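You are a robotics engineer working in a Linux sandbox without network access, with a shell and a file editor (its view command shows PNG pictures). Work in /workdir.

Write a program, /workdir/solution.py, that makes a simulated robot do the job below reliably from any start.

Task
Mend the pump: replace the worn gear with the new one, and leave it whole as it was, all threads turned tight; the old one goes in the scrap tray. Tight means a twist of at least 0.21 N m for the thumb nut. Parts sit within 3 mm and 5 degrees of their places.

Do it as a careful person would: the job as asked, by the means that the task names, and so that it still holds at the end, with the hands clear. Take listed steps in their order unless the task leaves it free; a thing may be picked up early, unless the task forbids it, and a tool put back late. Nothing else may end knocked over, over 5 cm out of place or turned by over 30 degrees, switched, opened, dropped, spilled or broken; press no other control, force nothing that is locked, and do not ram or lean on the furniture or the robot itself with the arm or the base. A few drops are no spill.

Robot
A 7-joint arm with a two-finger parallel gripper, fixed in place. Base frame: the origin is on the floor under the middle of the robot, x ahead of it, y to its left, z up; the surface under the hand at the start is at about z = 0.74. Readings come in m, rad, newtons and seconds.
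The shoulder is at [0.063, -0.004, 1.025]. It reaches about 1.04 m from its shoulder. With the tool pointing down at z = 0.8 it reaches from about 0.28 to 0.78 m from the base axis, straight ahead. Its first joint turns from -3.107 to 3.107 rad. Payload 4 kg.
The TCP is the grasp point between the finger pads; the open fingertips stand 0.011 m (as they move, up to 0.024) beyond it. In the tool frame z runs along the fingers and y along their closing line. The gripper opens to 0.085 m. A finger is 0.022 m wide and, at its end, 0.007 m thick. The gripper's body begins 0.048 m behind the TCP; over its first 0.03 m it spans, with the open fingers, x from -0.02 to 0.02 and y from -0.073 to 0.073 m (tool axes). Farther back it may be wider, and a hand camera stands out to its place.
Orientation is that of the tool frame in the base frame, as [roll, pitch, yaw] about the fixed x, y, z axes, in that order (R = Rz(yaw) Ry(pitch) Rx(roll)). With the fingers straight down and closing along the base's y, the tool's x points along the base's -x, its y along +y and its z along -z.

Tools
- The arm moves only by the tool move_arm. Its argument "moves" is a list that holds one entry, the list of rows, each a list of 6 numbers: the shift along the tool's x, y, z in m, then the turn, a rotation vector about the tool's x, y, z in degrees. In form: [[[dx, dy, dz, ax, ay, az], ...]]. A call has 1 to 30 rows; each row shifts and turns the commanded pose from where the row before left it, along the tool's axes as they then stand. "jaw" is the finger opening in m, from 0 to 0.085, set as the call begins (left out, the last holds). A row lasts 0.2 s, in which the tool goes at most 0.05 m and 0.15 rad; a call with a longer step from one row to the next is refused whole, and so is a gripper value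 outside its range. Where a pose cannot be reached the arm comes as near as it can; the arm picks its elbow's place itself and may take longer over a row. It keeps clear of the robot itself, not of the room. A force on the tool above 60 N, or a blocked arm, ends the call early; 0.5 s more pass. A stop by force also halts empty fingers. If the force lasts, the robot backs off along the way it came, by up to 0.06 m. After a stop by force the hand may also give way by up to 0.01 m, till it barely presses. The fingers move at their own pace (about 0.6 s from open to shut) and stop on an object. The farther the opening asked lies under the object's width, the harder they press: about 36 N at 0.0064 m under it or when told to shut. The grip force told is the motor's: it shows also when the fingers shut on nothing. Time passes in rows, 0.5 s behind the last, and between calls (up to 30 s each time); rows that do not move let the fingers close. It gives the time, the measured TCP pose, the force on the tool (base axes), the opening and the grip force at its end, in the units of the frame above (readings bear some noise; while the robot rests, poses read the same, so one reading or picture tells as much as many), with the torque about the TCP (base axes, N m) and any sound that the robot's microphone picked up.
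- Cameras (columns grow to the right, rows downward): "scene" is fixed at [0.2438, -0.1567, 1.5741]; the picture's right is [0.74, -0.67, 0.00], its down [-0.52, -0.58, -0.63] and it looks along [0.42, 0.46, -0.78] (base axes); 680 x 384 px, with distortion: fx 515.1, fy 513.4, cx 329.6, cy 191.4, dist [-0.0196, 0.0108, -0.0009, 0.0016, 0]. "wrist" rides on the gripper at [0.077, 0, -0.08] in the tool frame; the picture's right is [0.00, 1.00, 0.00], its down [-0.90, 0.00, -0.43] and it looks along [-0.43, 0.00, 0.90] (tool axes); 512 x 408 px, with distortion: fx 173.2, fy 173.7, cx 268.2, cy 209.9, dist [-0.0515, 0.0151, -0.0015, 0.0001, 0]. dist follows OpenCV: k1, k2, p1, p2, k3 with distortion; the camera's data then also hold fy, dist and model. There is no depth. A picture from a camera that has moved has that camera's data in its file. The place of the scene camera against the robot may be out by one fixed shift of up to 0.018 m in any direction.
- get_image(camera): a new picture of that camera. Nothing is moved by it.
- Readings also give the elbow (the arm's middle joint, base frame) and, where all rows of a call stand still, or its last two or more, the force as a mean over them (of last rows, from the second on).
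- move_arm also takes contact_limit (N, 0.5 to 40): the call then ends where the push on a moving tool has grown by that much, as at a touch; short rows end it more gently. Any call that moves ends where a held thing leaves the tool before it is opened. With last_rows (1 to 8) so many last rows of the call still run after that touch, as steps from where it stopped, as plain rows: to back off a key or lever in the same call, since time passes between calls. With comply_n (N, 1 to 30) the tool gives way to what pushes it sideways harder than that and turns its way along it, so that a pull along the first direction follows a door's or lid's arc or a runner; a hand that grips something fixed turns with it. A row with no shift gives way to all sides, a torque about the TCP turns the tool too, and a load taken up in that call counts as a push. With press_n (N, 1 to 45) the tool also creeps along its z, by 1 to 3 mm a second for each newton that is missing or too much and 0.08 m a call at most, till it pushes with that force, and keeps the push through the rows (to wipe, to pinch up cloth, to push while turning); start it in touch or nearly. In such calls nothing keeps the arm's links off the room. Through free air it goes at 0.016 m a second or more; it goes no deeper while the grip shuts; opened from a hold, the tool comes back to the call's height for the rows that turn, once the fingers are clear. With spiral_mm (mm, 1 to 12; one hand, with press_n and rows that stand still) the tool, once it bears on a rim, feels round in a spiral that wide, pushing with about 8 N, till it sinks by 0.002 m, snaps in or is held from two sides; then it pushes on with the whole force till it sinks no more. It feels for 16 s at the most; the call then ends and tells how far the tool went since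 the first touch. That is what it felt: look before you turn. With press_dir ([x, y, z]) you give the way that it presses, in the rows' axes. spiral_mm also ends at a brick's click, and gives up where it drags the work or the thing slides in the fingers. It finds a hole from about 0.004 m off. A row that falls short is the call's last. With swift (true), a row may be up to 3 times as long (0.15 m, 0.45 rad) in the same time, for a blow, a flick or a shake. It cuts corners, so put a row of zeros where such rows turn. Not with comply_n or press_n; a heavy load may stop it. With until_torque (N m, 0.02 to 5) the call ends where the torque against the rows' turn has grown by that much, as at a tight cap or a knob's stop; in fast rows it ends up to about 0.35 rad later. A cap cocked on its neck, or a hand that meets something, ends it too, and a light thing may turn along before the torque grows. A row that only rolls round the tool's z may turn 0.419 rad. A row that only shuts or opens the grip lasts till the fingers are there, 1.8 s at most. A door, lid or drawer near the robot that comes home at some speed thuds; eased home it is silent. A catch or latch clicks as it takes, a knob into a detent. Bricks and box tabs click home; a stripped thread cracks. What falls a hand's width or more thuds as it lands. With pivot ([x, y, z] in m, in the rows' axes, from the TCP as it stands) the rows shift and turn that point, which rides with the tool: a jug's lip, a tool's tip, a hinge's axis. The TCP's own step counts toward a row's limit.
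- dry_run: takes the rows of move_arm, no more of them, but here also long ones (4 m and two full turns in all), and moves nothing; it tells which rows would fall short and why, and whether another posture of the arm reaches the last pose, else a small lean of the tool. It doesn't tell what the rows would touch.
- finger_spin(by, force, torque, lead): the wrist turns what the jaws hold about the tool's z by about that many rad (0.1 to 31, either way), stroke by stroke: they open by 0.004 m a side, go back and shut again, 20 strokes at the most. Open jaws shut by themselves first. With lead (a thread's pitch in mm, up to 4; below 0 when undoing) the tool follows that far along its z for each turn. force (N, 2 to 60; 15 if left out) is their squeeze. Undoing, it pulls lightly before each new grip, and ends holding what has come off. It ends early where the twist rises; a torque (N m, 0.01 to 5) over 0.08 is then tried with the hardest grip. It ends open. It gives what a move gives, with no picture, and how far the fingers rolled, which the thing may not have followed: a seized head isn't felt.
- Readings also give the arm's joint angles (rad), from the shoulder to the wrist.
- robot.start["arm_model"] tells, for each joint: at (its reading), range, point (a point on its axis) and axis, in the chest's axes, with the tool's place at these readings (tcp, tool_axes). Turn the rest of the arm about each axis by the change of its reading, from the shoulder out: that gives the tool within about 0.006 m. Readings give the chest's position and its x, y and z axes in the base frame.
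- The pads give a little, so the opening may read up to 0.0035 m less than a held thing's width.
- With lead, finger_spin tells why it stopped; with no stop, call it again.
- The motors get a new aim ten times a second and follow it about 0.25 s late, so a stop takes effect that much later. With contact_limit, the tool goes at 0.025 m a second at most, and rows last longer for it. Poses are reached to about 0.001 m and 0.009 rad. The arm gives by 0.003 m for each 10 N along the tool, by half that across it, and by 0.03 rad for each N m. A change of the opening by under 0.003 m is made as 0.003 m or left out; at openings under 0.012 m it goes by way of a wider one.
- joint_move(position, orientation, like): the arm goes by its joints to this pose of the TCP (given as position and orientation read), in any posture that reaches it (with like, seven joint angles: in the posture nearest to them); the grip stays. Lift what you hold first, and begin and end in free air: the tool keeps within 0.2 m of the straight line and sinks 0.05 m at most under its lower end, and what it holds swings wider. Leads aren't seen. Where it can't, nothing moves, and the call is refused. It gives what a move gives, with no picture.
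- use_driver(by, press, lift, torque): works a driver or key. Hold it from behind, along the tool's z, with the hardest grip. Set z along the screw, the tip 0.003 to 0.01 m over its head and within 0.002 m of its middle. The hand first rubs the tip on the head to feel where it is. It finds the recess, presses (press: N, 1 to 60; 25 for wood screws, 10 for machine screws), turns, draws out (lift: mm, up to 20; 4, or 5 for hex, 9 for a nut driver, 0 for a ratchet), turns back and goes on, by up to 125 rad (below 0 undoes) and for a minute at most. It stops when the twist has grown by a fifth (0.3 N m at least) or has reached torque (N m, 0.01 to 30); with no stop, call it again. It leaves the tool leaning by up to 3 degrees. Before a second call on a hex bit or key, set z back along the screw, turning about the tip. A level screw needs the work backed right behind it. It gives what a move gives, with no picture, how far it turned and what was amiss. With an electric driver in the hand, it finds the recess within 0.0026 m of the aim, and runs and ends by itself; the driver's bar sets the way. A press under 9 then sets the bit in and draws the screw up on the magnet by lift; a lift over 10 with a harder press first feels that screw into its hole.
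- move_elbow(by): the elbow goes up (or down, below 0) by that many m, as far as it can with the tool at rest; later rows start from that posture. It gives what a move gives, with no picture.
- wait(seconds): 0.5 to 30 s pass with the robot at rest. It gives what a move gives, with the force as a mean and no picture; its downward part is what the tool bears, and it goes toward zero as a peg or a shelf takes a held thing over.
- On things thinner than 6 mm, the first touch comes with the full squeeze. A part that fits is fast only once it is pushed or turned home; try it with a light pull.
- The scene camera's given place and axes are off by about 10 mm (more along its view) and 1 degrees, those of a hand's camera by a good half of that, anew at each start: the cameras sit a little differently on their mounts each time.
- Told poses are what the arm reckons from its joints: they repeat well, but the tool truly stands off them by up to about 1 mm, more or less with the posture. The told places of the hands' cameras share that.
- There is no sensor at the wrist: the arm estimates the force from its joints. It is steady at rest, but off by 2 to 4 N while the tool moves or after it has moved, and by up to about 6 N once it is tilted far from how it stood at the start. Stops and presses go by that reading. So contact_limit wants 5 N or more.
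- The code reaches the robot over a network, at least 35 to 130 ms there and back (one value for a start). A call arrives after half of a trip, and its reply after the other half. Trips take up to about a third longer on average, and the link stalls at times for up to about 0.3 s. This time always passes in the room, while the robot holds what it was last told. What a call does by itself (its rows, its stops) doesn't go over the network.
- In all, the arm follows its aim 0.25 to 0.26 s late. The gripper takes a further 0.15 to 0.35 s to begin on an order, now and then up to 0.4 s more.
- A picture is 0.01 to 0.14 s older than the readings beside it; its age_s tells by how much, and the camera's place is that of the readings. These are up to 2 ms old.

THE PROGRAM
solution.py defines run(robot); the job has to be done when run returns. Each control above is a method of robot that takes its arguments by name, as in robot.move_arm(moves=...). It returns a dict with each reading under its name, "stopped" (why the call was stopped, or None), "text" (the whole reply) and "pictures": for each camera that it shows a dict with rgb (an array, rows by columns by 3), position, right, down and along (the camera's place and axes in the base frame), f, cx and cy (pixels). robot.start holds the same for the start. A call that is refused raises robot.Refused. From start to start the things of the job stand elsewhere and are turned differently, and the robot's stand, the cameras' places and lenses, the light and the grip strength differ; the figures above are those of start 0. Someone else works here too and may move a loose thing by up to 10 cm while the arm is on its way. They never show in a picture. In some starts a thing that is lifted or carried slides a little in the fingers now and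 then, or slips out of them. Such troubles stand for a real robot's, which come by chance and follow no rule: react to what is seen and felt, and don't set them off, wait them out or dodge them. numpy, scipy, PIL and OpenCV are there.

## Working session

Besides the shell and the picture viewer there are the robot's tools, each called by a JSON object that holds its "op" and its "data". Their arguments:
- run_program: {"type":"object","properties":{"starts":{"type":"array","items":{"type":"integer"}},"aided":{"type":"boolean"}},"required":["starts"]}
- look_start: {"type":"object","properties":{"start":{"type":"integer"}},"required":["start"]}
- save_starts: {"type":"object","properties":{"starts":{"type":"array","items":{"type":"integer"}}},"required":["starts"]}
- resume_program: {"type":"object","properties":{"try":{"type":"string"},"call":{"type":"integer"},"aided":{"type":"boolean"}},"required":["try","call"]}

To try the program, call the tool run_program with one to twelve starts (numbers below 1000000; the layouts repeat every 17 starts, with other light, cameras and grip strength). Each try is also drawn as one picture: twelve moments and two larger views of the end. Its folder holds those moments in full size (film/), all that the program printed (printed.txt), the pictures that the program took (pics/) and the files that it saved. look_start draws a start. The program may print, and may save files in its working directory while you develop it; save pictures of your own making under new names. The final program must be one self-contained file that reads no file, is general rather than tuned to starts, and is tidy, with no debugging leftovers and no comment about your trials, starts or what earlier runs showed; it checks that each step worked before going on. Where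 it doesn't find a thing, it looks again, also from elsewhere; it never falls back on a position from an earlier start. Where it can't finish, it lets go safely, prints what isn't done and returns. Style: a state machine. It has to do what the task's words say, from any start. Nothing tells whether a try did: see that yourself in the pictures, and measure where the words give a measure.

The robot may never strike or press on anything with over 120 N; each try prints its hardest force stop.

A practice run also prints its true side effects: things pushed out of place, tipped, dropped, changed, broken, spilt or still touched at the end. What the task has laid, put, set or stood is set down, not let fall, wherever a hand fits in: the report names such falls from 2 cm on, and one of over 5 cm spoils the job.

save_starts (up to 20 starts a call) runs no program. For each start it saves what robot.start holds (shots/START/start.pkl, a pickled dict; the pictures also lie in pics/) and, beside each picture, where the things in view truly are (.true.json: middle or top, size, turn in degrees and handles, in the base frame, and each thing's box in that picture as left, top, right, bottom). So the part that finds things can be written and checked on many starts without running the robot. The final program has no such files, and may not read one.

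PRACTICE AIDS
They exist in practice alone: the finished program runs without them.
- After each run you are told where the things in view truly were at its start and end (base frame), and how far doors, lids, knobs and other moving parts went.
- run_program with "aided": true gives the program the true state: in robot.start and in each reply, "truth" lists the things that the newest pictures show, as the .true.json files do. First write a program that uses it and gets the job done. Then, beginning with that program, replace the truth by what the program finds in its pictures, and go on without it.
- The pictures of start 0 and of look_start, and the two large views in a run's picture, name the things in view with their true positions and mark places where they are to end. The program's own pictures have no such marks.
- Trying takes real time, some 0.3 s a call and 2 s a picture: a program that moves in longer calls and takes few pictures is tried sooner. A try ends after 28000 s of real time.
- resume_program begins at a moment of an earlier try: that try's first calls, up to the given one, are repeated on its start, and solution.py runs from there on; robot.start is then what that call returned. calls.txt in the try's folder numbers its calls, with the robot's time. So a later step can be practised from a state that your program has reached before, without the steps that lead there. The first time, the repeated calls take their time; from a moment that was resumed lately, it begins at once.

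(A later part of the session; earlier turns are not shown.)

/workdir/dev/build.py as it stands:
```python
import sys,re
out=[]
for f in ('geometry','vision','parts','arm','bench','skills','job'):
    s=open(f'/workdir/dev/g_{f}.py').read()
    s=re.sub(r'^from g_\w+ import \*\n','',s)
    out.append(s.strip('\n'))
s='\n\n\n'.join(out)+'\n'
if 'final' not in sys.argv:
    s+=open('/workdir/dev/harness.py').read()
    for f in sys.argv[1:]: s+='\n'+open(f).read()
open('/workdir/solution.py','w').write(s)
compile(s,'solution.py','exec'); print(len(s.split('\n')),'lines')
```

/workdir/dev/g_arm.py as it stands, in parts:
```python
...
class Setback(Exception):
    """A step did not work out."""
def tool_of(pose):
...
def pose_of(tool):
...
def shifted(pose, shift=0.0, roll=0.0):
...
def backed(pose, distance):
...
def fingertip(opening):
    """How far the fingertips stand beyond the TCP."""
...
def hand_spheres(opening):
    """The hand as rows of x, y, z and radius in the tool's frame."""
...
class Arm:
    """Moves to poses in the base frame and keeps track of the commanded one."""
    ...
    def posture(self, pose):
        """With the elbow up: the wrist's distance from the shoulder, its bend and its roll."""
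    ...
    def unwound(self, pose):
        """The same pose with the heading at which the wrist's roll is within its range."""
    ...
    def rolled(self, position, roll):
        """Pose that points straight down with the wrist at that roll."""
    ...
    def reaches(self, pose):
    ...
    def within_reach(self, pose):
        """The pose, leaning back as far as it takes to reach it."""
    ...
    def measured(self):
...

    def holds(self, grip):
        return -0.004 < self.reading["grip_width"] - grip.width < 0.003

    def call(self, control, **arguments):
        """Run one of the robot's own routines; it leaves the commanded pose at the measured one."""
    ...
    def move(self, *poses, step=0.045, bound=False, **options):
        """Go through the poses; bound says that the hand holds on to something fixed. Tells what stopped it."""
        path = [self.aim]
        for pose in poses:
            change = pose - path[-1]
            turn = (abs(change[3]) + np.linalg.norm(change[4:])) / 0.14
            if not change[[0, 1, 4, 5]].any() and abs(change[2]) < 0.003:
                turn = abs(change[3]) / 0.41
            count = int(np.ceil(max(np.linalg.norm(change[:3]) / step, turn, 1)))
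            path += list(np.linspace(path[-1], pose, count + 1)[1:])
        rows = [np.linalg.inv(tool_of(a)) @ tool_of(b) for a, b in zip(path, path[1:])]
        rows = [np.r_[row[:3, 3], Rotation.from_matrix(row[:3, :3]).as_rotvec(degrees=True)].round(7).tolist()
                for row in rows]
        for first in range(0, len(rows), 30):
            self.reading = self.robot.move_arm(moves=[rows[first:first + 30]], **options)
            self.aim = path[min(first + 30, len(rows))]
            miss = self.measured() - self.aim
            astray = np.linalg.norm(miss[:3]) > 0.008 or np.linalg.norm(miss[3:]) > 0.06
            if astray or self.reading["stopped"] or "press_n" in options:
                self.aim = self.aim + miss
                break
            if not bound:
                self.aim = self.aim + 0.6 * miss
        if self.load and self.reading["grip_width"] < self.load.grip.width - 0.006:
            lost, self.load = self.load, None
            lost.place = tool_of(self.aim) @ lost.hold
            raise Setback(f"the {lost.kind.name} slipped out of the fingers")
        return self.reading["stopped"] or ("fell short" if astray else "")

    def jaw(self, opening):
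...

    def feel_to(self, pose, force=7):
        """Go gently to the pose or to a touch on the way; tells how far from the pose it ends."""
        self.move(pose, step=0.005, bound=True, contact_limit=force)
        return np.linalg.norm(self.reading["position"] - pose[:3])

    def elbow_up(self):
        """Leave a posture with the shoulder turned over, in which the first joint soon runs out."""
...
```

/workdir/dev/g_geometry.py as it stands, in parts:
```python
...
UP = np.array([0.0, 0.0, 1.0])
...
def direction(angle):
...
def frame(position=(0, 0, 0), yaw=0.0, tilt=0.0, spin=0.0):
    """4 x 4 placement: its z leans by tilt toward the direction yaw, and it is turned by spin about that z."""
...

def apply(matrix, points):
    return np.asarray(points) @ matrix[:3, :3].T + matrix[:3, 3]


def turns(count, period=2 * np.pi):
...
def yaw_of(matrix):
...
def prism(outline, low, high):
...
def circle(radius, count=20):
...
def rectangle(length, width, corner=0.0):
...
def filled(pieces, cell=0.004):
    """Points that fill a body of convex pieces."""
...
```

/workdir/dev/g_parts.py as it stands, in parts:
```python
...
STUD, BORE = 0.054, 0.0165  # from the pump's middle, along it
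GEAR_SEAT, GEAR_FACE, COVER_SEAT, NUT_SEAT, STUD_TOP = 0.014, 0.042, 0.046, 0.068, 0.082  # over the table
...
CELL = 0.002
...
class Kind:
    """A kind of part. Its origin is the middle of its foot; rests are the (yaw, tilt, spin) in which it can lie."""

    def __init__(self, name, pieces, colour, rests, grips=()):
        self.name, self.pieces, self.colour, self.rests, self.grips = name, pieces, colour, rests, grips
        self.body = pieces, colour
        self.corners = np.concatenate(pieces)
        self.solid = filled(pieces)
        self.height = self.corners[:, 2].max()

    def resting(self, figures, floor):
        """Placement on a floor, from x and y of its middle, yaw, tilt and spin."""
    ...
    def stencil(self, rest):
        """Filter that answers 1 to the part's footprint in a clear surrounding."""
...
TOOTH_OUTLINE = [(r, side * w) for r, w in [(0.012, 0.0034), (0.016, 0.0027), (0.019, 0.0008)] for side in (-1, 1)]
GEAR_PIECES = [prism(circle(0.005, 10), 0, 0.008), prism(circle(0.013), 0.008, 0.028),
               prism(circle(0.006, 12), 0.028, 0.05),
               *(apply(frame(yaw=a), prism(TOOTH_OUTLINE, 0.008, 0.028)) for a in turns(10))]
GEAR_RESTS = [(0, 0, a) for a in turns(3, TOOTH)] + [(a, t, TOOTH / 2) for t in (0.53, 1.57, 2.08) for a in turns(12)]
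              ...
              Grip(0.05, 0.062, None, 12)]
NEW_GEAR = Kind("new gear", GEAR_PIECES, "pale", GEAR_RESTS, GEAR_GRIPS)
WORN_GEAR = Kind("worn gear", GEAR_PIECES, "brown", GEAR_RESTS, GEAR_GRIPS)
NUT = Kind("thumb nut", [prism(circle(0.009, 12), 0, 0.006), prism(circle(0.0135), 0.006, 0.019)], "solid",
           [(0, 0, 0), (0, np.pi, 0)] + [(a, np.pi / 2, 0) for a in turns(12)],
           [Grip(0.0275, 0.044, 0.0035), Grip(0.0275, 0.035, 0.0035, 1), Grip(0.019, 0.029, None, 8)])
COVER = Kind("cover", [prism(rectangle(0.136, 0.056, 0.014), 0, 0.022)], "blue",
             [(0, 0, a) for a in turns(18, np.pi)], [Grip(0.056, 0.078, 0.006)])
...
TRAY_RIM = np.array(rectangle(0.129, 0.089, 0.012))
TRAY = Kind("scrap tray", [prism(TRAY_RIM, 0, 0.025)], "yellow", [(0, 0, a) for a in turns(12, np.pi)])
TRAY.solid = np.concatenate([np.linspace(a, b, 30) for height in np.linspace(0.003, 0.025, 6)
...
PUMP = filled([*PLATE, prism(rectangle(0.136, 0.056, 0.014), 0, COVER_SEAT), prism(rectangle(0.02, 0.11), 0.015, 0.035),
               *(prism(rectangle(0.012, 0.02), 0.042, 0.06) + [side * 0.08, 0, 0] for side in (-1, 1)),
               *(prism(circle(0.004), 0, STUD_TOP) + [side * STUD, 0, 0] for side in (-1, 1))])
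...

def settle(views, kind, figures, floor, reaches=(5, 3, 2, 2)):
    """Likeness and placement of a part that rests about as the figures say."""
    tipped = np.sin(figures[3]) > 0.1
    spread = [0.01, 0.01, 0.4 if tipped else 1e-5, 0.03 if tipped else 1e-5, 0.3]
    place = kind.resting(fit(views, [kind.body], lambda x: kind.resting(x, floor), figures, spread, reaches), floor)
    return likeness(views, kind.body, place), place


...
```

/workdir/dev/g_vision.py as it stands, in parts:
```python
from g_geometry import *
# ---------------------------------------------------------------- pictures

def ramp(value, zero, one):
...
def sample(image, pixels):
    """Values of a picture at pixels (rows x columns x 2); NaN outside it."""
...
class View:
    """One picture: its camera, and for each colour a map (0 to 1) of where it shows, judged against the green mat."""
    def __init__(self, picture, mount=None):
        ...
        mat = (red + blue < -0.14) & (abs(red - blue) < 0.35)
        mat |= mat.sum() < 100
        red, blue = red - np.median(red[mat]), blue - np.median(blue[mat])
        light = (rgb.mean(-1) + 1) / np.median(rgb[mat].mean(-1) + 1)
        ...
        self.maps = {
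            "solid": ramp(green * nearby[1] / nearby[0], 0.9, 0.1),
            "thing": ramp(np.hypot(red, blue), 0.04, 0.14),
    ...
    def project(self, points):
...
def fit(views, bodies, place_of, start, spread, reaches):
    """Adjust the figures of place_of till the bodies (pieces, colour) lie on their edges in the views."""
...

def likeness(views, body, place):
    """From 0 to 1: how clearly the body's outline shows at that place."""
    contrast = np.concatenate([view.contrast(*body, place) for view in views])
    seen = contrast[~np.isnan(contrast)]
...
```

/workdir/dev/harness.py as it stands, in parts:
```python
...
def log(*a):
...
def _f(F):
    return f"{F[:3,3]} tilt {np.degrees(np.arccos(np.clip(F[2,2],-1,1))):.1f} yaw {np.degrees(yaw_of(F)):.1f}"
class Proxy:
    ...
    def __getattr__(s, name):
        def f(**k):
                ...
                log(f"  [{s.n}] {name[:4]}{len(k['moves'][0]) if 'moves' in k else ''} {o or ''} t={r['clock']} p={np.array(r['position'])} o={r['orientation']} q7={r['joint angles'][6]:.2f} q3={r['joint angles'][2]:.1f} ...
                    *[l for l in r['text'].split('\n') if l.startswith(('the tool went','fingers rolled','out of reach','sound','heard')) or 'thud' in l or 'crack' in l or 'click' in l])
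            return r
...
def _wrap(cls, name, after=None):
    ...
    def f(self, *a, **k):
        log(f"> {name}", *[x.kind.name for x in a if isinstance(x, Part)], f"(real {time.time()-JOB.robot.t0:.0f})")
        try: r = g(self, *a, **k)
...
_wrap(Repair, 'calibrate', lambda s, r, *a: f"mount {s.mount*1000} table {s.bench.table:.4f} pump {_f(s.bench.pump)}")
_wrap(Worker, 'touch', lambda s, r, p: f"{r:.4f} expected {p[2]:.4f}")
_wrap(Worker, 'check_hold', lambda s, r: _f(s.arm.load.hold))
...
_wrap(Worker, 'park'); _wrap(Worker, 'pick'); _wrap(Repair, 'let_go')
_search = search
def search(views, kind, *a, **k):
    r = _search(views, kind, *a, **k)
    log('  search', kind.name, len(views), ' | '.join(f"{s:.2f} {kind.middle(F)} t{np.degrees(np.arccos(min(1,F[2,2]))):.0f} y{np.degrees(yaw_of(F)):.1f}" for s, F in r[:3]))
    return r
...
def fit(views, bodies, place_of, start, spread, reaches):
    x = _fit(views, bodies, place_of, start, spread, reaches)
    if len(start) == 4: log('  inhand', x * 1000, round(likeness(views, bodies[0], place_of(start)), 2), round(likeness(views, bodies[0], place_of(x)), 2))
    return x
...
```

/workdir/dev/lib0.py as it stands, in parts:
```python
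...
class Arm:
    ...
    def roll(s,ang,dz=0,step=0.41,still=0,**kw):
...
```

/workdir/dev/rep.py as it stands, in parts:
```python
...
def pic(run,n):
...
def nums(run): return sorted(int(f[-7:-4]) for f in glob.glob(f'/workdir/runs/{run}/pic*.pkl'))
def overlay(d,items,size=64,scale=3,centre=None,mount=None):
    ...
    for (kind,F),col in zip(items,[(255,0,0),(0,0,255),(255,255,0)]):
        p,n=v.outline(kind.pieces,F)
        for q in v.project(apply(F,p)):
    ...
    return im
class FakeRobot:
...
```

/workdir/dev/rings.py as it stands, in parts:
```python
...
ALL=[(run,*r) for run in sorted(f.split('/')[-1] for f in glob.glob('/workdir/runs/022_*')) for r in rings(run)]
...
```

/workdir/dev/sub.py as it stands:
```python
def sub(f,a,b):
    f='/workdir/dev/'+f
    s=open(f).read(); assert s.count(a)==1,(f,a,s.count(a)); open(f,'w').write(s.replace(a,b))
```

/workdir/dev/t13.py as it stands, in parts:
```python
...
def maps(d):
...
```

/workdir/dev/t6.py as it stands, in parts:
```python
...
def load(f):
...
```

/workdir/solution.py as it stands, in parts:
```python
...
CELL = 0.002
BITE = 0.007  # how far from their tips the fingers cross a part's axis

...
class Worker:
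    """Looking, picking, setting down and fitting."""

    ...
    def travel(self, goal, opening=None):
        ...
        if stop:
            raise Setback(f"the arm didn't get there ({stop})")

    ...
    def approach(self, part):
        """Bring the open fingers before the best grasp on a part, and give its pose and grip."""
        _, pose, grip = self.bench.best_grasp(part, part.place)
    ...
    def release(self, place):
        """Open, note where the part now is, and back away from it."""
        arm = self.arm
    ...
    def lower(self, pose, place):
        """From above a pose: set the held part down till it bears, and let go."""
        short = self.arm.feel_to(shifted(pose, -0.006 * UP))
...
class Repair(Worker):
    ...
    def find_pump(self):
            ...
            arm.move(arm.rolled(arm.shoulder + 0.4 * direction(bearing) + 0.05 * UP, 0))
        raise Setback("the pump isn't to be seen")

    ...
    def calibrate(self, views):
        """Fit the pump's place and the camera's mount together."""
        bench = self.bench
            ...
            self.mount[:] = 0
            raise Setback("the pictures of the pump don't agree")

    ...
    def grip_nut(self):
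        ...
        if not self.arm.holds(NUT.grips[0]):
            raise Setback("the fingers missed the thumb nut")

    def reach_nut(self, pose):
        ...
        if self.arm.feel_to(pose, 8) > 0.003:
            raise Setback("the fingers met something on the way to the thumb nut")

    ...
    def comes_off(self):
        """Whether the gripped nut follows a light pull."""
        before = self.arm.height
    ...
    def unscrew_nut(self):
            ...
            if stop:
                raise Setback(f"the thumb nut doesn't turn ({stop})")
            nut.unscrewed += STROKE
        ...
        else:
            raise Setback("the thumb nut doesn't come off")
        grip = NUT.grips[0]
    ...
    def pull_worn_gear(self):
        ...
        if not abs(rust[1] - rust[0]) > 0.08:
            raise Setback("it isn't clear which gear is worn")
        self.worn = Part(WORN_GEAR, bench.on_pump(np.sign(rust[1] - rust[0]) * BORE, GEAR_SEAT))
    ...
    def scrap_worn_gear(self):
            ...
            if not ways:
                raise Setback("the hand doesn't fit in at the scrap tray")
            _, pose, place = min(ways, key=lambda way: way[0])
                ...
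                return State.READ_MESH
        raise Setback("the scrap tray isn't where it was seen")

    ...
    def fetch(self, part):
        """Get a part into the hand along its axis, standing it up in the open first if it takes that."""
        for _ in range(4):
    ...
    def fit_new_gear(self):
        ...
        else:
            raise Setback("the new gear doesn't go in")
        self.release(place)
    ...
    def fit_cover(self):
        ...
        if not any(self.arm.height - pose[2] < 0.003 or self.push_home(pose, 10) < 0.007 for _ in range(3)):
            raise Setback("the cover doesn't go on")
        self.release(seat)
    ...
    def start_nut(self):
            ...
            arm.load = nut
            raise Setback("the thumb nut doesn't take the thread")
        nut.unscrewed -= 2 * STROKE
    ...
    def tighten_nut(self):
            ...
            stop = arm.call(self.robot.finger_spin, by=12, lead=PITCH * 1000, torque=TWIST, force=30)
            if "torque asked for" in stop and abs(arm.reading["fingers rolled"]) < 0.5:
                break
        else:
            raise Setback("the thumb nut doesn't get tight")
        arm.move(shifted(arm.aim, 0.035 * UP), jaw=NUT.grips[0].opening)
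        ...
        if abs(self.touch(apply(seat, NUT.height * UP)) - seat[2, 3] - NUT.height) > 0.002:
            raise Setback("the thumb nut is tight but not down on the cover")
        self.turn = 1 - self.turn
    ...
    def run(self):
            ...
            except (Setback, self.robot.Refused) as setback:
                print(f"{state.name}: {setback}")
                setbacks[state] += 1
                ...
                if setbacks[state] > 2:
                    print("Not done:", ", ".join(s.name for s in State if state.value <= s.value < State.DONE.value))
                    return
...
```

View /workdir/view/a.png

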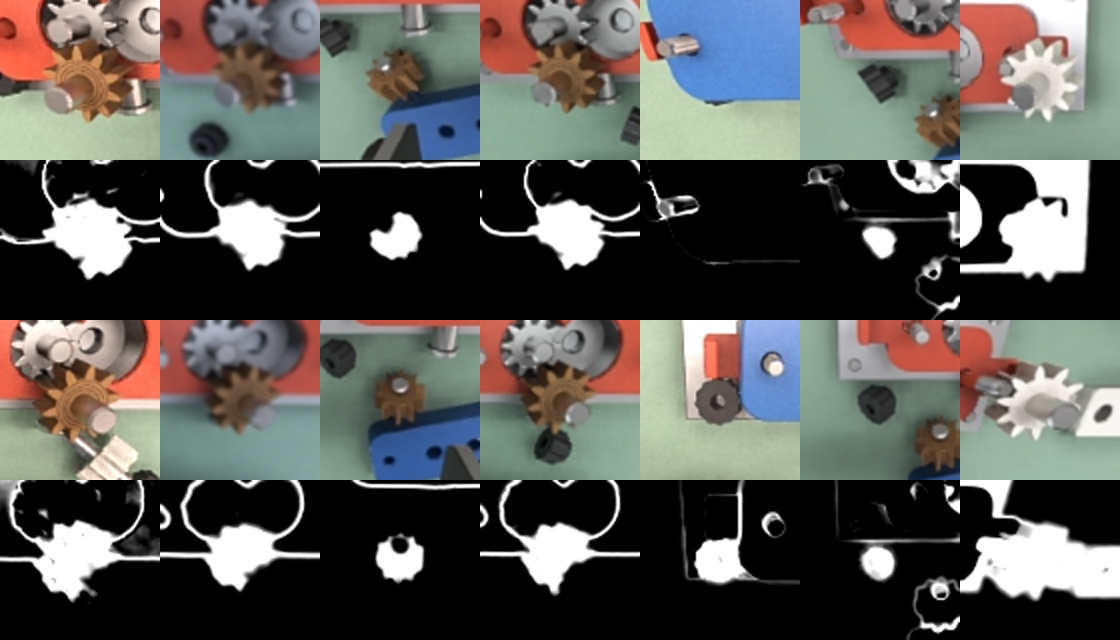

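```bash
cd /workdir/dev; python3 - <<'EOF'
from sub import sub
s=open('g_parts.py').read()
a=s.index('def settle(')
s=s[:a]+'''def settle(views, kind, figures, floor):
    """Likeness and placement of a part that rests on a floor about as the figures say."""
    tipped = np.sin(figures[3]) > 0.1
    spread = [0.01, 0.01, 0.4 if tipped else 1e-5, 0.03 if tipped else 1e-5, 0.3]
    place = kind.resting(fit(views, kind.bodies, lambda x: kind.resting(x, floor), figures, spread, (5, 3, 2, 2)), floor)
    return likeness(views, kind.bodies, place), place


def loosen(views, kind, place):
    """Likeness and placement of a part that lies about at a place, at whatever height and tilt."""
    middle = frame(kind.height / 2 * UP)

    def moved(x):
        return frame(x[:3]) @ place @ middle @ turned(x[3:]) @ np.linalg.inv(middle)

    place = moved(fit(views, kind.bodies, moved, np.zeros(6), [0.01] * 3 + [0.3] * 3, (8, 6, 4, 3, 2, 2)))
    return likeness(views, kind.bodies, place) - 0.04, place


def from_above(views, colour, grid):
    """What each view shows of a colour at the points of a grid; NaN where it doesn't see them."""
    return np.array([sample(view.maps[colour], view.project(grid)) for view in views])


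def search(views, kind, centre, radius, floors, allowed=lambda point: True):
    """The likeliest placements of a part within a radius, as (likeness, placement), the best first.

    With several floors, the part may lie at any height and tilt."""
    span = np.arange(-radius - 0.06, radius + 0.06, CELL)
    grid = np.stack(np.meshgrid(centre[0] + span, centre[1] + span, np.add(floors, kind.height / 2), indexing="ij"), -1)
    layers = np.array([from_above(views, kind.colour, grid[:, :, k]) for k in range(len(floors))])
    shown = (np.nansum(layers, 1) / np.maximum(np.isfinite(layers).sum(1), 1)).transpose(1, 2, 0) ** min(len(floors), 2)
    answers = np.array([cv2.filter2D(shown, -1, kind.stencil(rest)).reshape(shown.shape) for rest in kind.rests])
    best = answers.max(0) * (np.linalg.norm(grid[..., :2] - centre[:2], axis=-1) < radius)
    peaks = np.argwhere((best == ndimage.maximum_filter(best, (11, 11, 5))) & (best > 0.18))
    found = []
    for i, j, k in sorted(filter(lambda p: allowed(grid[tuple(p)]), peaks), key=lambda p: -best[tuple(p)])[:6]:
        seeing = [view for view, layer in zip(views, layers[k]) if np.isfinite(layer[i - 8:i + 9, j - 8:j + 9]).all()]
        seeing = sorted(seeing, key=lambda view: np.linalg.norm(view.origin - grid[i, j, k]))[:4] or views
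        trials = []
        for rest, near in zip(kind.rests, answers[:, i - 5:i + 6, j - 5:j + 6, k]):
            if near.max() > 0.7 * best[i, j, k]:
                di, dj = np.unravel_index(near.argmax(), near.shape)
                figures = np.r_[grid[i + di - 5, j + dj - 5, k, :2], rest]
                if len(floors) > 1:
                    place = kind.resting(figures, 0)
                    trials.append(loosen(seeing, kind, frame((grid[i, j, k, 2] - kind.middle(place)[2]) * UP) @ place))
                else:
                    trials.append(settle(seeing, kind, figures, floors[0]))
        found.append(max(trials, key=lambda trial: trial[0]))
        if found[-1][0] > 0.68:
            break
    return sorted(found, key=lambda trial: -trial[0])
'''
open('g_parts.py','w').write(s)
sub('g_parts.py','''    def __init__(self, name, pieces, colour, rests, grips=()):
        self.name, self.pieces, self.colour, self.rests, self.grips = name, pieces, colour, rests, grips
        self.body = pieces, colour
        self.corners = np.concatenate(pieces)
        self.solid = filled(pieces)
''','''    def __init__(self, name, bodies, rests, grips=()):
        self.name, self.bodies, self.rests, self.grips = name, bodies, rests, grips
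        self.pieces, self.colour = bodies[0]
        self.corners = np.concatenate([piece for pieces, _ in bodies for piece in pieces])
        self.solid = filled([piece for pieces, _ in bodies for piece in pieces])
''')
sub('g_parts.py','''GEAR_PIECES = [prism(circle(0.005, 10), 0, 0.008), prism(circle(0.013), 0.008, 0.028),
               prism(circle(0.006, 12), 0.028, 0.05),
               *(apply(frame(yaw=a), prism(TOOTH_OUTLINE, 0.008, 0.028)) for a in turns(10))]''',
'''WHEEL = [prism(circle(0.013), 0.008, 0.028), *(apply(frame(yaw=a), prism(TOOTH_OUTLINE, 0.008, 0.028)) for a in turns(10))]
SHAFT = [prism(circle(0.005, 10), 0, 0.008), prism(circle(0.006, 12), 0.028, 0.05)]''')
sub('g_parts.py','Kind("new gear", GEAR_PIECES, "pale",','Kind("new gear", [(WHEEL + SHAFT, "pale")],')
sub('g_parts.py','Kind("worn gear", GEAR_PIECES, "brown",','Kind("worn gear", [(WHEEL, "brown"), (SHAFT, "grey")],')
sub('g_parts.py','[prism(circle(0.009, 12), 0, 0.006), prism(circle(0.0135), 0.006, 0.019)], "solid",','[([prism(circle(0.009, 12), 0, 0.006), prism(circle(0.0135), 0.006, 0.019)], "nut")],')
sub('g_parts.py','[prism(rectangle(0.136, 0.056, 0.014), 0, 0.022)], "blue",','[([prism(rectangle(0.136, 0.056, 0.014), 0, 0.022)], "blue")],')
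sub('g_parts.py','[prism(TRAY_RIM, 0, 0.025)], "yellow",','[([prism(TRAY_RIM, 0, 0.025)], "yellow")],')
sub('g_geometry.py','def apply(','''def turned(vector):
    matrix = np.eye(4)
    matrix[:3, :3] = cv2.Rodrigues(np.array(vector, float))[0]
    return matrix


def apply(''')
sub('g_vision.py','''def likeness(views, body, place):
    """From 0 to 1: how clearly the body's outline shows at that place."""
    contrast = np.concatenate([view.contrast(*body, place) for view in views])''','''def likeness(views, bodies, place):
    """From 0 to 1: how clearly the outline of the bodies shows at that place."""
    contrast = np.concatenate([view.contrast(*body, place) for view in views for body in bodies])''')
sub('g_vision.py','''"solid": ramp(green * nearby[1] / nearby[0], 0.9, 0.1),''','''"nut": ramp(green * nearby[1] / nearby[0], 0.9, 0.1) * ramp(abs(red - blue), 0.55, 0.25) * ramp(light, 1.3, 0.7),''')
EOF
cat > t16.py <<'EOF'
from rings import *
import warnings; warnings.simplefilter('ignore')
K={'thumb nut':NUT,'worn gear':WORN_GEAR,'new gear':NEW_GEAR,'pump cover':COVER}
NAME={'nutA':'thumb nut','nutB':'thumb nut','worn':'worn gear','new':'new gear','cover':'pump cover'}
def cases():
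    for run,tag,pt,ns in ALL:
        if tag=='open': continue
        D=[pic(run,n) for n in ns]
        T={}
        for d in D:
            for t in d['truth']:
                if t['name']==NAME[tag] and 'tilt' in t and not (tag=='nutA' and abs(t['centre'][2]-0.817)<0.001): T[tuple(t['centre'])]=t
        if not T: continue
        t=min(T.values(),key=lambda t:np.linalg.norm(np.array(t['centre'])-pt))
        yield run,tag,pt,D,t
if __name__=='__main__':
  for run,tag,pt,D,t in cases():
    if len(sys.argv)>1 and not tag.startswith(sys.argv[1]): continue
    V=[View(d['p'],d['mount']) for d in D]; kind=K[t['name']]; c=np.array(t['centre']); tb=D[0]['table']
    t0=time.time()
    out=[]
    for floors in ([tb],tb+np.arange(0,0.09,0.01)):
        r=search(V,kind,c,0.03,floors)
        out.append('%.2f %s t%3.0f'%(r[0][0],np.round((kind.middle(r[0][1])-c)*1000).astype(int),np.degrees(np.arccos(np.clip(r[0][1][2,2],-1,1)))) if r else '-')
    print(run[9:],tag,'z',c[2],'t',t['tilt'],'d%.0f'%(np.linalg.norm((c-pt)[:2])*1000),'|',' | '.join(out),'%.0fs'%(time.time()-t0))
EOF
python3 t16.py
```

```text
1 nutA z 0.75 t 180 d264 | 0.84 [ 0  0 -1] t180 | 0.79 [2 2 1] t177 0s
1 nutB z 0.754 t 90 d87 | 0.81 [ 0 -1 -1] t 90 | 0.77 [ 0  0 -2] t 88 0s
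1 worn z 0.811 t 0 d25 | 0.18 [ -4  -5 -53] t 90 | 0.43 [ 0 -1 -4] t  2 7s
11 nutA z 0.75 t 180 d167 | 0.85 [0 1 0] t180 | 0.84 [-1  2 -4] t166 0s
11 nutB z 0.753 t 180 d77 | 0.49 [-1 -1  1] t 90 | 0.51 [-2  0 -3] t106 1s
13 nutA z 0.763 t 14 d82 | 0.27 [ -4   1 -10] t 91 | 0.41 [0 2 4] t170 1s
13 nutB z 0.75 t 180 d14 | 0.82 [-1  0 -1] t180 | 0.79 [ 0  0 -8] t  1 1s
13 worn z 0.811 t 0 d25 | 0.13 [  2   5 -53] t118 | 0.41 [ 1  0 -2] t  1 8s
13 new z 0.757 t 120 d86 | 0.78 [-1  0  0] t120 | 0.75 [-1  0 -1] t122 4s
13 cover z 0.751 t 0 d195 | 0.93 [-1  0  0] t  0 | 0.92 [-1  0 -1] t  7 0s
14 nutA z 0.75 t 180 d120 | 0.81 [ 1 -2  0] t180 | 0.78 [ 0 -1 -3] t169 1s
14 nutB z 0.75 t 180 d70 | 0.82 [ 1 -2  0] t180 | 0.79 [ 0 -2 -3] t171 1s
14 worn z 0.811 t 0 d26 | 0.18 [  3   4 -52] t117 | 0.42 [ 1 -2 -4] t  4 7s
14 new z 0.758 t 90 d208 | 0.63 [0 0 1] t 90 | 0.56 [ 0 -1  0] t 91 10s
14 cover z 0.751 t 180 d136 | 0.92 [ 0 -1  0] t  0 | 0.91 [ 0 -1 -1] t  7 0s
16 nutA z 0.753 t 51 d90 | 0.71 [-3  3 -4] t180 | 0.68 [-5  3 -6] t107 1s
16 nutB z 0.754 t 90 d13 | 0.80 [-1  1 -1] t 89 | 0.77 [-1  1 -2] t 89 1s
16 worn z 0.811 t 0 d24 | 0.19 [-10  -2 -53] t 90 | 0.43 [-1  1 -3] t  3 7s
16 new z 0.824 t 14 d72 | 0.24 [-18  -7 -67] t117 | 0.51 [-1  1 -2] t 14 9s
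16 cover z 0.751 t 180 d140 | 0.91 [-2  2 -1] t  0 | 0.91 [-3  2 -3] t  9 0s
22 nutA z 0.754 t 90 d169 | 0.78 [-1  0 -1] t 90 | 0.75 [-2  3 -7] t 93 0s
22 nutB z 0.754 t 90 d6 | 0.77 [-1 -1 -1] t 89 | 0.74 [-1  0 -2] t 86 1s
5 nutA z 0.75 t 180 d145 | 0.86 [-2  1 -2] t180 | 0.84 [-2  0 -5] t172 0s
5 nutB z 0.75 t 180 d33 | 0.84 [-2  0 -2] t180 | 0.81 [-2  0 -2] t168 0s
8 nutA z 0.75 t 180 d182 | 0.87 [ 0  1 -1] t180 | 0.84 [ 0  1 -3] t170 0s
8 nutB z 0.749 t 0 d34 | 0.83 [0 0 0] t  0 | 0.80 [ 0  0 -1] t  1 1s
```

```bash
cd /workdir/dev; cat > t17.py <<'EOF'
from t16 import *
OPENPUMP=PUMP
for run,tag,pt,ns in ALL:
    if tag not in ('open','worn','nutA'): continue
    D=[pic(run,n) for n in ns]; V=[View(d['p'],d['mount']) for d in D]; tb=D[0]['table']; P=D[0]['pump']
    T=[t for d in D for t in d['truth'] if 'tilt' in t]
    sol=[apply(P,PUMP)]
    if tag=='nutA': sol+=[apply(P@frame((0,0,COVER_SEAT)),COVER.solid)]
    else: sol+=[apply(P@frame((s*BORE,0,GEAR_SEAT)),NEW_GEAR.solid) for s in (-1,1)]
    tree=cKDTree(np.concatenate(sol))
    line=f'{run[9:]} {tag}: '
    for name,kind in K.items():
        if kind is COVER or (tag=='nutA')!=(kind is NUT): continue
        true=[np.array(t['centre']) for t in T if t['name']==name]
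        ok=lambda p: tree.query(p)[0]>0.006 and all(np.linalg.norm((p-c)[:2])>0.03 for c in true)
        t0=time.time()
        r=[x for x in search(V,kind,pt,0.16,tb+np.arange(0,0.09,0.01),ok) if ok(kind.middle(x[1])) and apply(x[1],kind.corners)[:,2].min()>tb-0.005]
        line+=name+' '+' '.join('%.2f%s'%(s,np.round(apply(np.linalg.inv(P),kind.middle(F))*1000).astype(int)) for s,F in r[:2])+' %.0fs | '%(time.time()-t0)
    print(line,flush=True)
EOF
timeout 550 python3 t17.py
```

```text
1 nutA: thumb nut 0.45[ 37 122  49] 0.32[-25 117  56] 2s | 
1 open: worn gear  1s | new gear 0.42[155 -12 114] 0.26[ 46 122  26] 11s | 
1 worn: worn gear  1s | new gear 0.35[72 28 18] 0.29[ 48 122  26] 11s | 
11 nutA: thumb nut  1s | 
13 nutA: thumb nut  0s | 
13 open: worn gear  2s | new gear 0.46[155 -14 104] 0.40[-126   87   97] 11s | 
13 worn: worn gear 0.15[-32  -8  99] 0.13[ 25  -4 105] 4s | new gear 0.45[154 -14 104] 0.41[154 -14 104] 9s | 
14 nutA: thumb nut 0.44[122 112  64] 0.42[ 61 113  56] 2s | 
14 open: worn gear  1s | new gear 0.34[124  78 105] 0.30[127  99  29] 10s | 
14 worn: worn gear  1s | new gear 0.32[ 99  78 120] 0.30[126  98  29] 10s | 
16 nutA: thumb nut 0.50[ 50 122  58] 0.35[-64 128  46] 2s | 
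16 open: worn gear  1s | new gear 0.27[-42  85 115] 0.26[76 39 79] 13s | 
16 worn: worn gear  1s | new gear 0.27[-43  85 117] 0.25[30 95 67] 12s | 
22 nutA: thumb nut  0s | 
5 nutA: thumb nut 0.33[ 122 -102   78] 1s | 
8 nutA: thumb nut  0s | 
```

```bash
cd /workdir/dev; cat > g_parts.py <<'EOF'
from g_vision import *
# ---------------------------------------------------------------- the parts

STUD, BORE = 0.054, 0.0165  # from the pump's middle, along it
GEAR_SEAT, GEAR_FACE, COVER_SEAT, NUT_SEAT, STUD_TOP = 0.014, 0.042, 0.046, 0.068, 0.082  # over the table
TRAY_FLOOR = 0.004
TOOTH = 2 * np.pi / 10
LEAD = 0.00125 / (2 * np.pi)  # of the studs' thread, in m per rad
BITE = 0.007  # how far from their tips the fingers cross a part's axis
CELL = 0.002
CLEAR = 0.7  # likeness that leaves no doubt

# A way to hold a part: its width there and the opening on the way in. The fingertips stay over low when they come from
# the part's top, and under high when they come from its foot; with neither, the fingers close on its two ends.
Grip = namedtuple("Grip", "width opening low high cost", defaults=[None, None, 0])


class Kind:
    """A kind of part, with the middle of its foot as origin.

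    Each of its bodies is (convex pieces, colour); rests are the (yaw, tilt, spin) in which it can lie."""

    def __init__(self, name, bodies, rests, grips=()):
        self.name, self.bodies, self.rests, self.grips = name, bodies, rests, grips
        self.pieces, self.colour = bodies[0]
        every = [piece for pieces, _ in bodies for piece in pieces]
        self.corners, self.solid = np.concatenate(every), filled(every)
        self.height = self.corners[:, 2].max()

    def resting(self, figures, floor):
        """Placement on a floor, from x and y of its middle, yaw, tilt and spin."""
        place = frame((0, 0, 0), *figures[2:5])
        place[:2, 3] = figures[:2] - place[:2, 2] * self.height / 2
        place[2, 3] = floor - self.lowest(place)
        return place

    def middle(self, place):
        return apply(place, self.height / 2 * UP)

    def lowest(self, place):
        return apply(place, self.corners)[:, 2].min()

    def grasps(self, place):
        """Cost, frame of the bite and grip for each grasp; the less it slants, the sooner the part stands upright."""
        ways = itertools.product(turns(2), np.radians([0, -25, 25, -45, 45, -135, 135, 180]))
        if self is not COVER:
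            place = frame(place[:3, 3], np.arctan2(place[1, 2], place[0, 2]), np.arccos(np.clip(place[2, 2], -1, 1)))
            ways = itertools.product(turns(24), np.radians(np.arange(-170, 181, 10)))
        for (turn, slant), grip in itertools.product(ways, self.grips):
            corner = PAD / 2 * abs(np.sin(slant)) + BITE * abs(np.cos(slant))
            cost = grip.cost + 3 * sum(abs(slant) > limit for limit in (0, 0.9, 2.5))
            if grip.low and abs(slant) < 1.6:
                yield cost, place @ frame((grip.low + corner) * UP, turn, np.pi + slant), grip
            elif grip.high:
                yield cost, place @ frame((grip.high - corner) * UP, turn, np.pi + slant), grip
            elif not grip.low and abs(np.cos(slant)) < 0.01:
                yield cost, place @ frame(self.height / 2 * UP, turn, slant, np.pi / 2), grip

    def stencil(self, rest):
        """Filter that answers 1 to the part's footprint in a clear surrounding."""
        half = int(np.abs(self.corners).max() / CELL) + 16
        inside = np.zeros((2 * half + 1,) * 2, np.uint8)
        for piece in self.pieces:
            cells = apply(self.resting(np.r_[0, 0, rest], 0), piece)[:, 1::-1] / CELL + half
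            cv2.fillConvexPoly(inside, cv2.convexHull(cells.round().astype(np.int32)), 1)
        around = ndimage.binary_dilation(inside, iterations=5) & (inside == 0)
        return inside / inside.sum() - around / around.sum()


TOOTH_OUTLINE = [(r, side * w) for r, w in [(0.012, 0.0034), (0.016, 0.0027), (0.019, 0.0008)] for side in (-1, 1)]
WHEEL = [prism(circle(0.013), 0.008, 0.028)]
WHEEL += [apply(frame(yaw=a), prism(TOOTH_OUTLINE, 0.008, 0.028)) for a in turns(10)]
SHAFT = [prism(circle(0.005, 10), 0, 0.008), prism(circle(0.006, 12), 0.028, 0.05)]
GEAR_RESTS = [(0, 0, a) for a in turns(3, TOOTH)] + [(a, t, TOOTH / 2) for t in (0.53, 1.57, 2.08) for a in turns(12)]
GEAR_GRIPS = [Grip(0.012, 0.03, 0.0345), Grip(0.012, 0.02, 0.0345, cost=1),  # by the shaft
              Grip(0.036, 0.056, 0.007, 0.032, 7), Grip(0.036, 0.046, 0.007, 0.032, 8),  # by the teeth
              Grip(0.05, 0.062, cost=12)]
NEW_GEAR = Kind("new gear", [(WHEEL + SHAFT, "pale")], GEAR_RESTS, GEAR_GRIPS)
WORN_GEAR = Kind("worn gear", [(WHEEL, "brown"), (SHAFT, "grey")], GEAR_RESTS, GEAR_GRIPS)

NUT_GRIP = Grip(0.0275, 0.044, 0.0035, 0.0165)
NUT = Kind("thumb nut", [([prism(circle(0.009, 12), 0, 0.006), prism(circle(0.0135), 0.006, 0.019)], "nut")],
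           [(0, 0, 0), (0, np.pi, 0)] + [(a, np.pi / 2, 0) for a in turns(12)],
           [NUT_GRIP, NUT_GRIP._replace(opening=0.035, cost=1), Grip(0.019, 0.029, cost=5)])

CASE = rectangle(0.136, 0.056, 0.014)
COVER = Kind("cover", [([prism(CASE, 0, 0.022)], "blue")], [(0, 0, a) for a in turns(18, np.pi)],
             [Grip(0.056, 0.078, 0.006, 0.017), Grip(0.056, 0.066, 0.006, 0.017, 1)])

TRAY_RIM = rectangle(0.129, 0.089, 0.012)
TRAY = Kind("scrap tray", [([prism(TRAY_RIM, 0, 0.025)], "yellow")], [(0, 0, a) for a in turns(12, np.pi)])
TRAY.solid = filled([prism([a, b, 0.99 * a], 0, 0.025) for a, b in zip(TRAY_RIM, np.roll(TRAY_RIM, 1, 0))], 0.003)

PLATE = [prism(rectangle(0.2, 0.09), 0, 0.01)]
PUMP = filled([*PLATE, prism(CASE, 0, COVER_SEAT), prism(rectangle(0.012, 0.104), 0.022, 0.036),  # with its ports
               *(prism(rectangle(0.012, 0.02), 0.042, 0.06) + [s * 0.08, 0, 0] for s in (-1, 1)),  # the gasket's tabs
               *(prism(circle(0.004), 0, STUD_TOP) + [s * STUD, 0, 0] for s in (-1, 1))])
PUMP = PUMP[(np.hypot(abs(PUMP[:, 0]) - BORE, PUMP[:, 1]) > 0.02) | (PUMP[:, 2] < GEAR_SEAT - 0.003)]


class Part:
    """One part: where it was last known to be, its seat in the pump, and how it sits in the hand while it is held."""

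    def __init__(self, kind, place=None, seat=None):
        self.kind, self.place, self.seat = kind, seat if place is None else place, seat
        self.hold = self.grip = None
        self.askew = False  # found off the table or leaning, so that its placement is only rough

    @property
    def middle(self):
        return self.kind.middle(self.place)

    @property
    def seated(self):
        return self.place is self.seat

    def __str__(self):
        return "the " + self.kind.name


def settle(views, kind, figures, floor):
    """Likeness and placement of a part that rests on a floor about as the figures say."""
    tipped = np.sin(figures[3]) > 0.1
    spread = [0.01, 0.01, 0.4 if tipped else 1e-5, 0.03 if tipped else 1e-5, 0.3]
    figures = fit(views, kind.bodies, lambda x: kind.resting(x, floor), figures, spread, (5, 3, 2, 2))
    place = kind.resting(figures, floor)
    return likeness(views, kind.bodies, place), place


def loosen(views, kind, place):
    """Likeness and placement of a part that lies about at a place, at whatever height and tilt."""
    def moved(x):
        return frame(x[:3]) @ place @ turned(x[3:], kind.height / 2 * UP)

    place = moved(fit(views, kind.bodies, moved, np.zeros(6), [0.01] * 3 + [0.2] * 3, (8, 6, 4, 3, 2, 2)))
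    return likeness(views, kind.bodies, place), place


def from_above(views, colour, grid):
    """What each view shows of a colour at the points of a grid; NaN where it doesn't see them."""
    return np.array([sample(view.maps[colour], view.project(grid)) for view in views])


def search(views, kind, centre, radius, floors, allowed=lambda point: True):
    """The likeliest placements of a part within a radius, as (likeness, placement), the best first.

    On one floor the part rests; given several, it may lie at any height and tilt."""
    span = np.arange(-radius - 0.06, radius + 0.06, CELL)
    heights = np.add(floors, kind.height / 2)
    grid = np.stack(np.meshgrid(centre[0] + span, centre[1] + span, heights, indexing="ij"), -1)
    layers = np.stack([from_above(views, kind.colour, grid[:, :, k]) for k in range(len(floors))], -1)
    shown = (np.nansum(layers, 0) / np.maximum(np.isfinite(layers).sum(0), 1)) ** min(len(floors), 2)
    answers = np.array([cv2.filter2D(shown, -1, kind.stencil(rest)).reshape(shown.shape) for rest in kind.rests])
    best = answers.max(0) * (np.linalg.norm(grid[..., :2] - centre[:2], axis=-1) < radius)
    peaks = map(tuple, np.argwhere((best == ndimage.maximum_filter(best, (11, 11, 5))) & (best > 0.18)))
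    found = []
    for i, j, k in sorted((peak for peak in peaks if allowed(grid[peak])), key=lambda peak: -best[peak])[:6]:
        seeing = [view for view, layer in zip(views, layers) if np.isfinite(layer[i - 8:i + 9, j - 8:j + 9, k]).all()]
        seeing = sorted(seeing, key=lambda view: np.linalg.norm(view.origin - grid[i, j, k]))[:4] or views
        near = answers[:, i - 5:i + 6, j - 5:j + 6, k]
        trials = []
        for rest in np.argsort(-near.max((1, 2)))[:24]:
            if near[rest].max() > 0.7 * best[i, j, k]:
                di, dj = np.unravel_index(near[rest].argmax(), near[rest].shape)
                figures = np.r_[grid[i + di - 5, j + dj - 5, k, :2], kind.rests[rest]]
                if len(floors) == 1:
                    trials.append(settle(seeing, kind, figures, floors[0]))
                else:
                    floor = heights[k] - kind.middle(kind.resting(figures, 0))[2]
                    trials.append(loosen(seeing, kind, kind.resting(figures, floor)))
        found += sorted(trials, key=lambda trial: -trial[0])[:3]
        if max(trial[0] for trial in trials) > CLEAR:
            break
    return sorted(found, key=lambda trial: -trial[0])


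def oriented(views, place, before):
    """Of the cover's placements with one outline, the true one: only its underside has bores for the shafts."""
    turns_over = [turned(vector, COVER.height / 2 * UP) for vector in np.pi * np.eye(4, 3)]
    places = sorted((place @ turn for turn in turns_over), key=lambda p: -(p[:3, :3] * before[:3, :3] * [3, 0, 1]).sum())
    if abs(place[2, 2]) < 0.5:
        return places[0]
    upright, overturned = sorted(places[:2], key=lambda p: -p[2, 2])
    spots = [[[side * BORE, across, COVER.height] for side in (-1, 1)] for across in (0, -0.014, 0.014)]
    light = np.nanmedian(from_above(views, "light", apply(upright, spots)), (0, 2))
    return overturned if light[0] < 0.75 * light[1:].min() else upright
EOF
python3 - <<'EOF'
from sub import sub
sub('g_geometry.py','''def turned(vector):
    matrix = np.eye(4)
    matrix[:3, :3] = cv2.Rodrigues(np.array(vector, float))[0]
    return matrix
''','''def turned(vector, pivot):
    """4 x 4 turn by a rotation vector about a point."""
    matrix = np.eye(4)
    matrix[:3, :3] = cv2.Rodrigues(np.array(vector, float))[0]
    matrix[:3, 3] = pivot - matrix[:3, :3] @ pivot
    return matrix
''')
sub('g_parts.py','BITE = 0.007','PAD = 0.022  # width of a finger\nBITE = 0.007')
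EOF
cat > g_bench.py <<'EOF'
from g_arm import *
# ---------------------------------------------------------------- the bench: what is where, and how to get at it

APPROACH = 0.045
LEAFLET_SLOPE = 2.7


class Bench:
    """Map of the table, and the choice of grasps, free places and ways that keep clear of what is on it."""

    def __init__(self, arm):
        self.arm = arm
        self.table = 0.74
        self.pump = None  # on the table, x along it and y away from the robot
        self.parts = []
        self.others = np.zeros((0, 3))  # points on the things that the job doesn't need
        self.spots = self.room = None  # places in front of the pump, and how far around each the mat is bare

    def on_pump(self, along=0.0, across=0.0, height=0.0):
        return apply(self.pump, [along, across, height])

    def seat(self, along, height):
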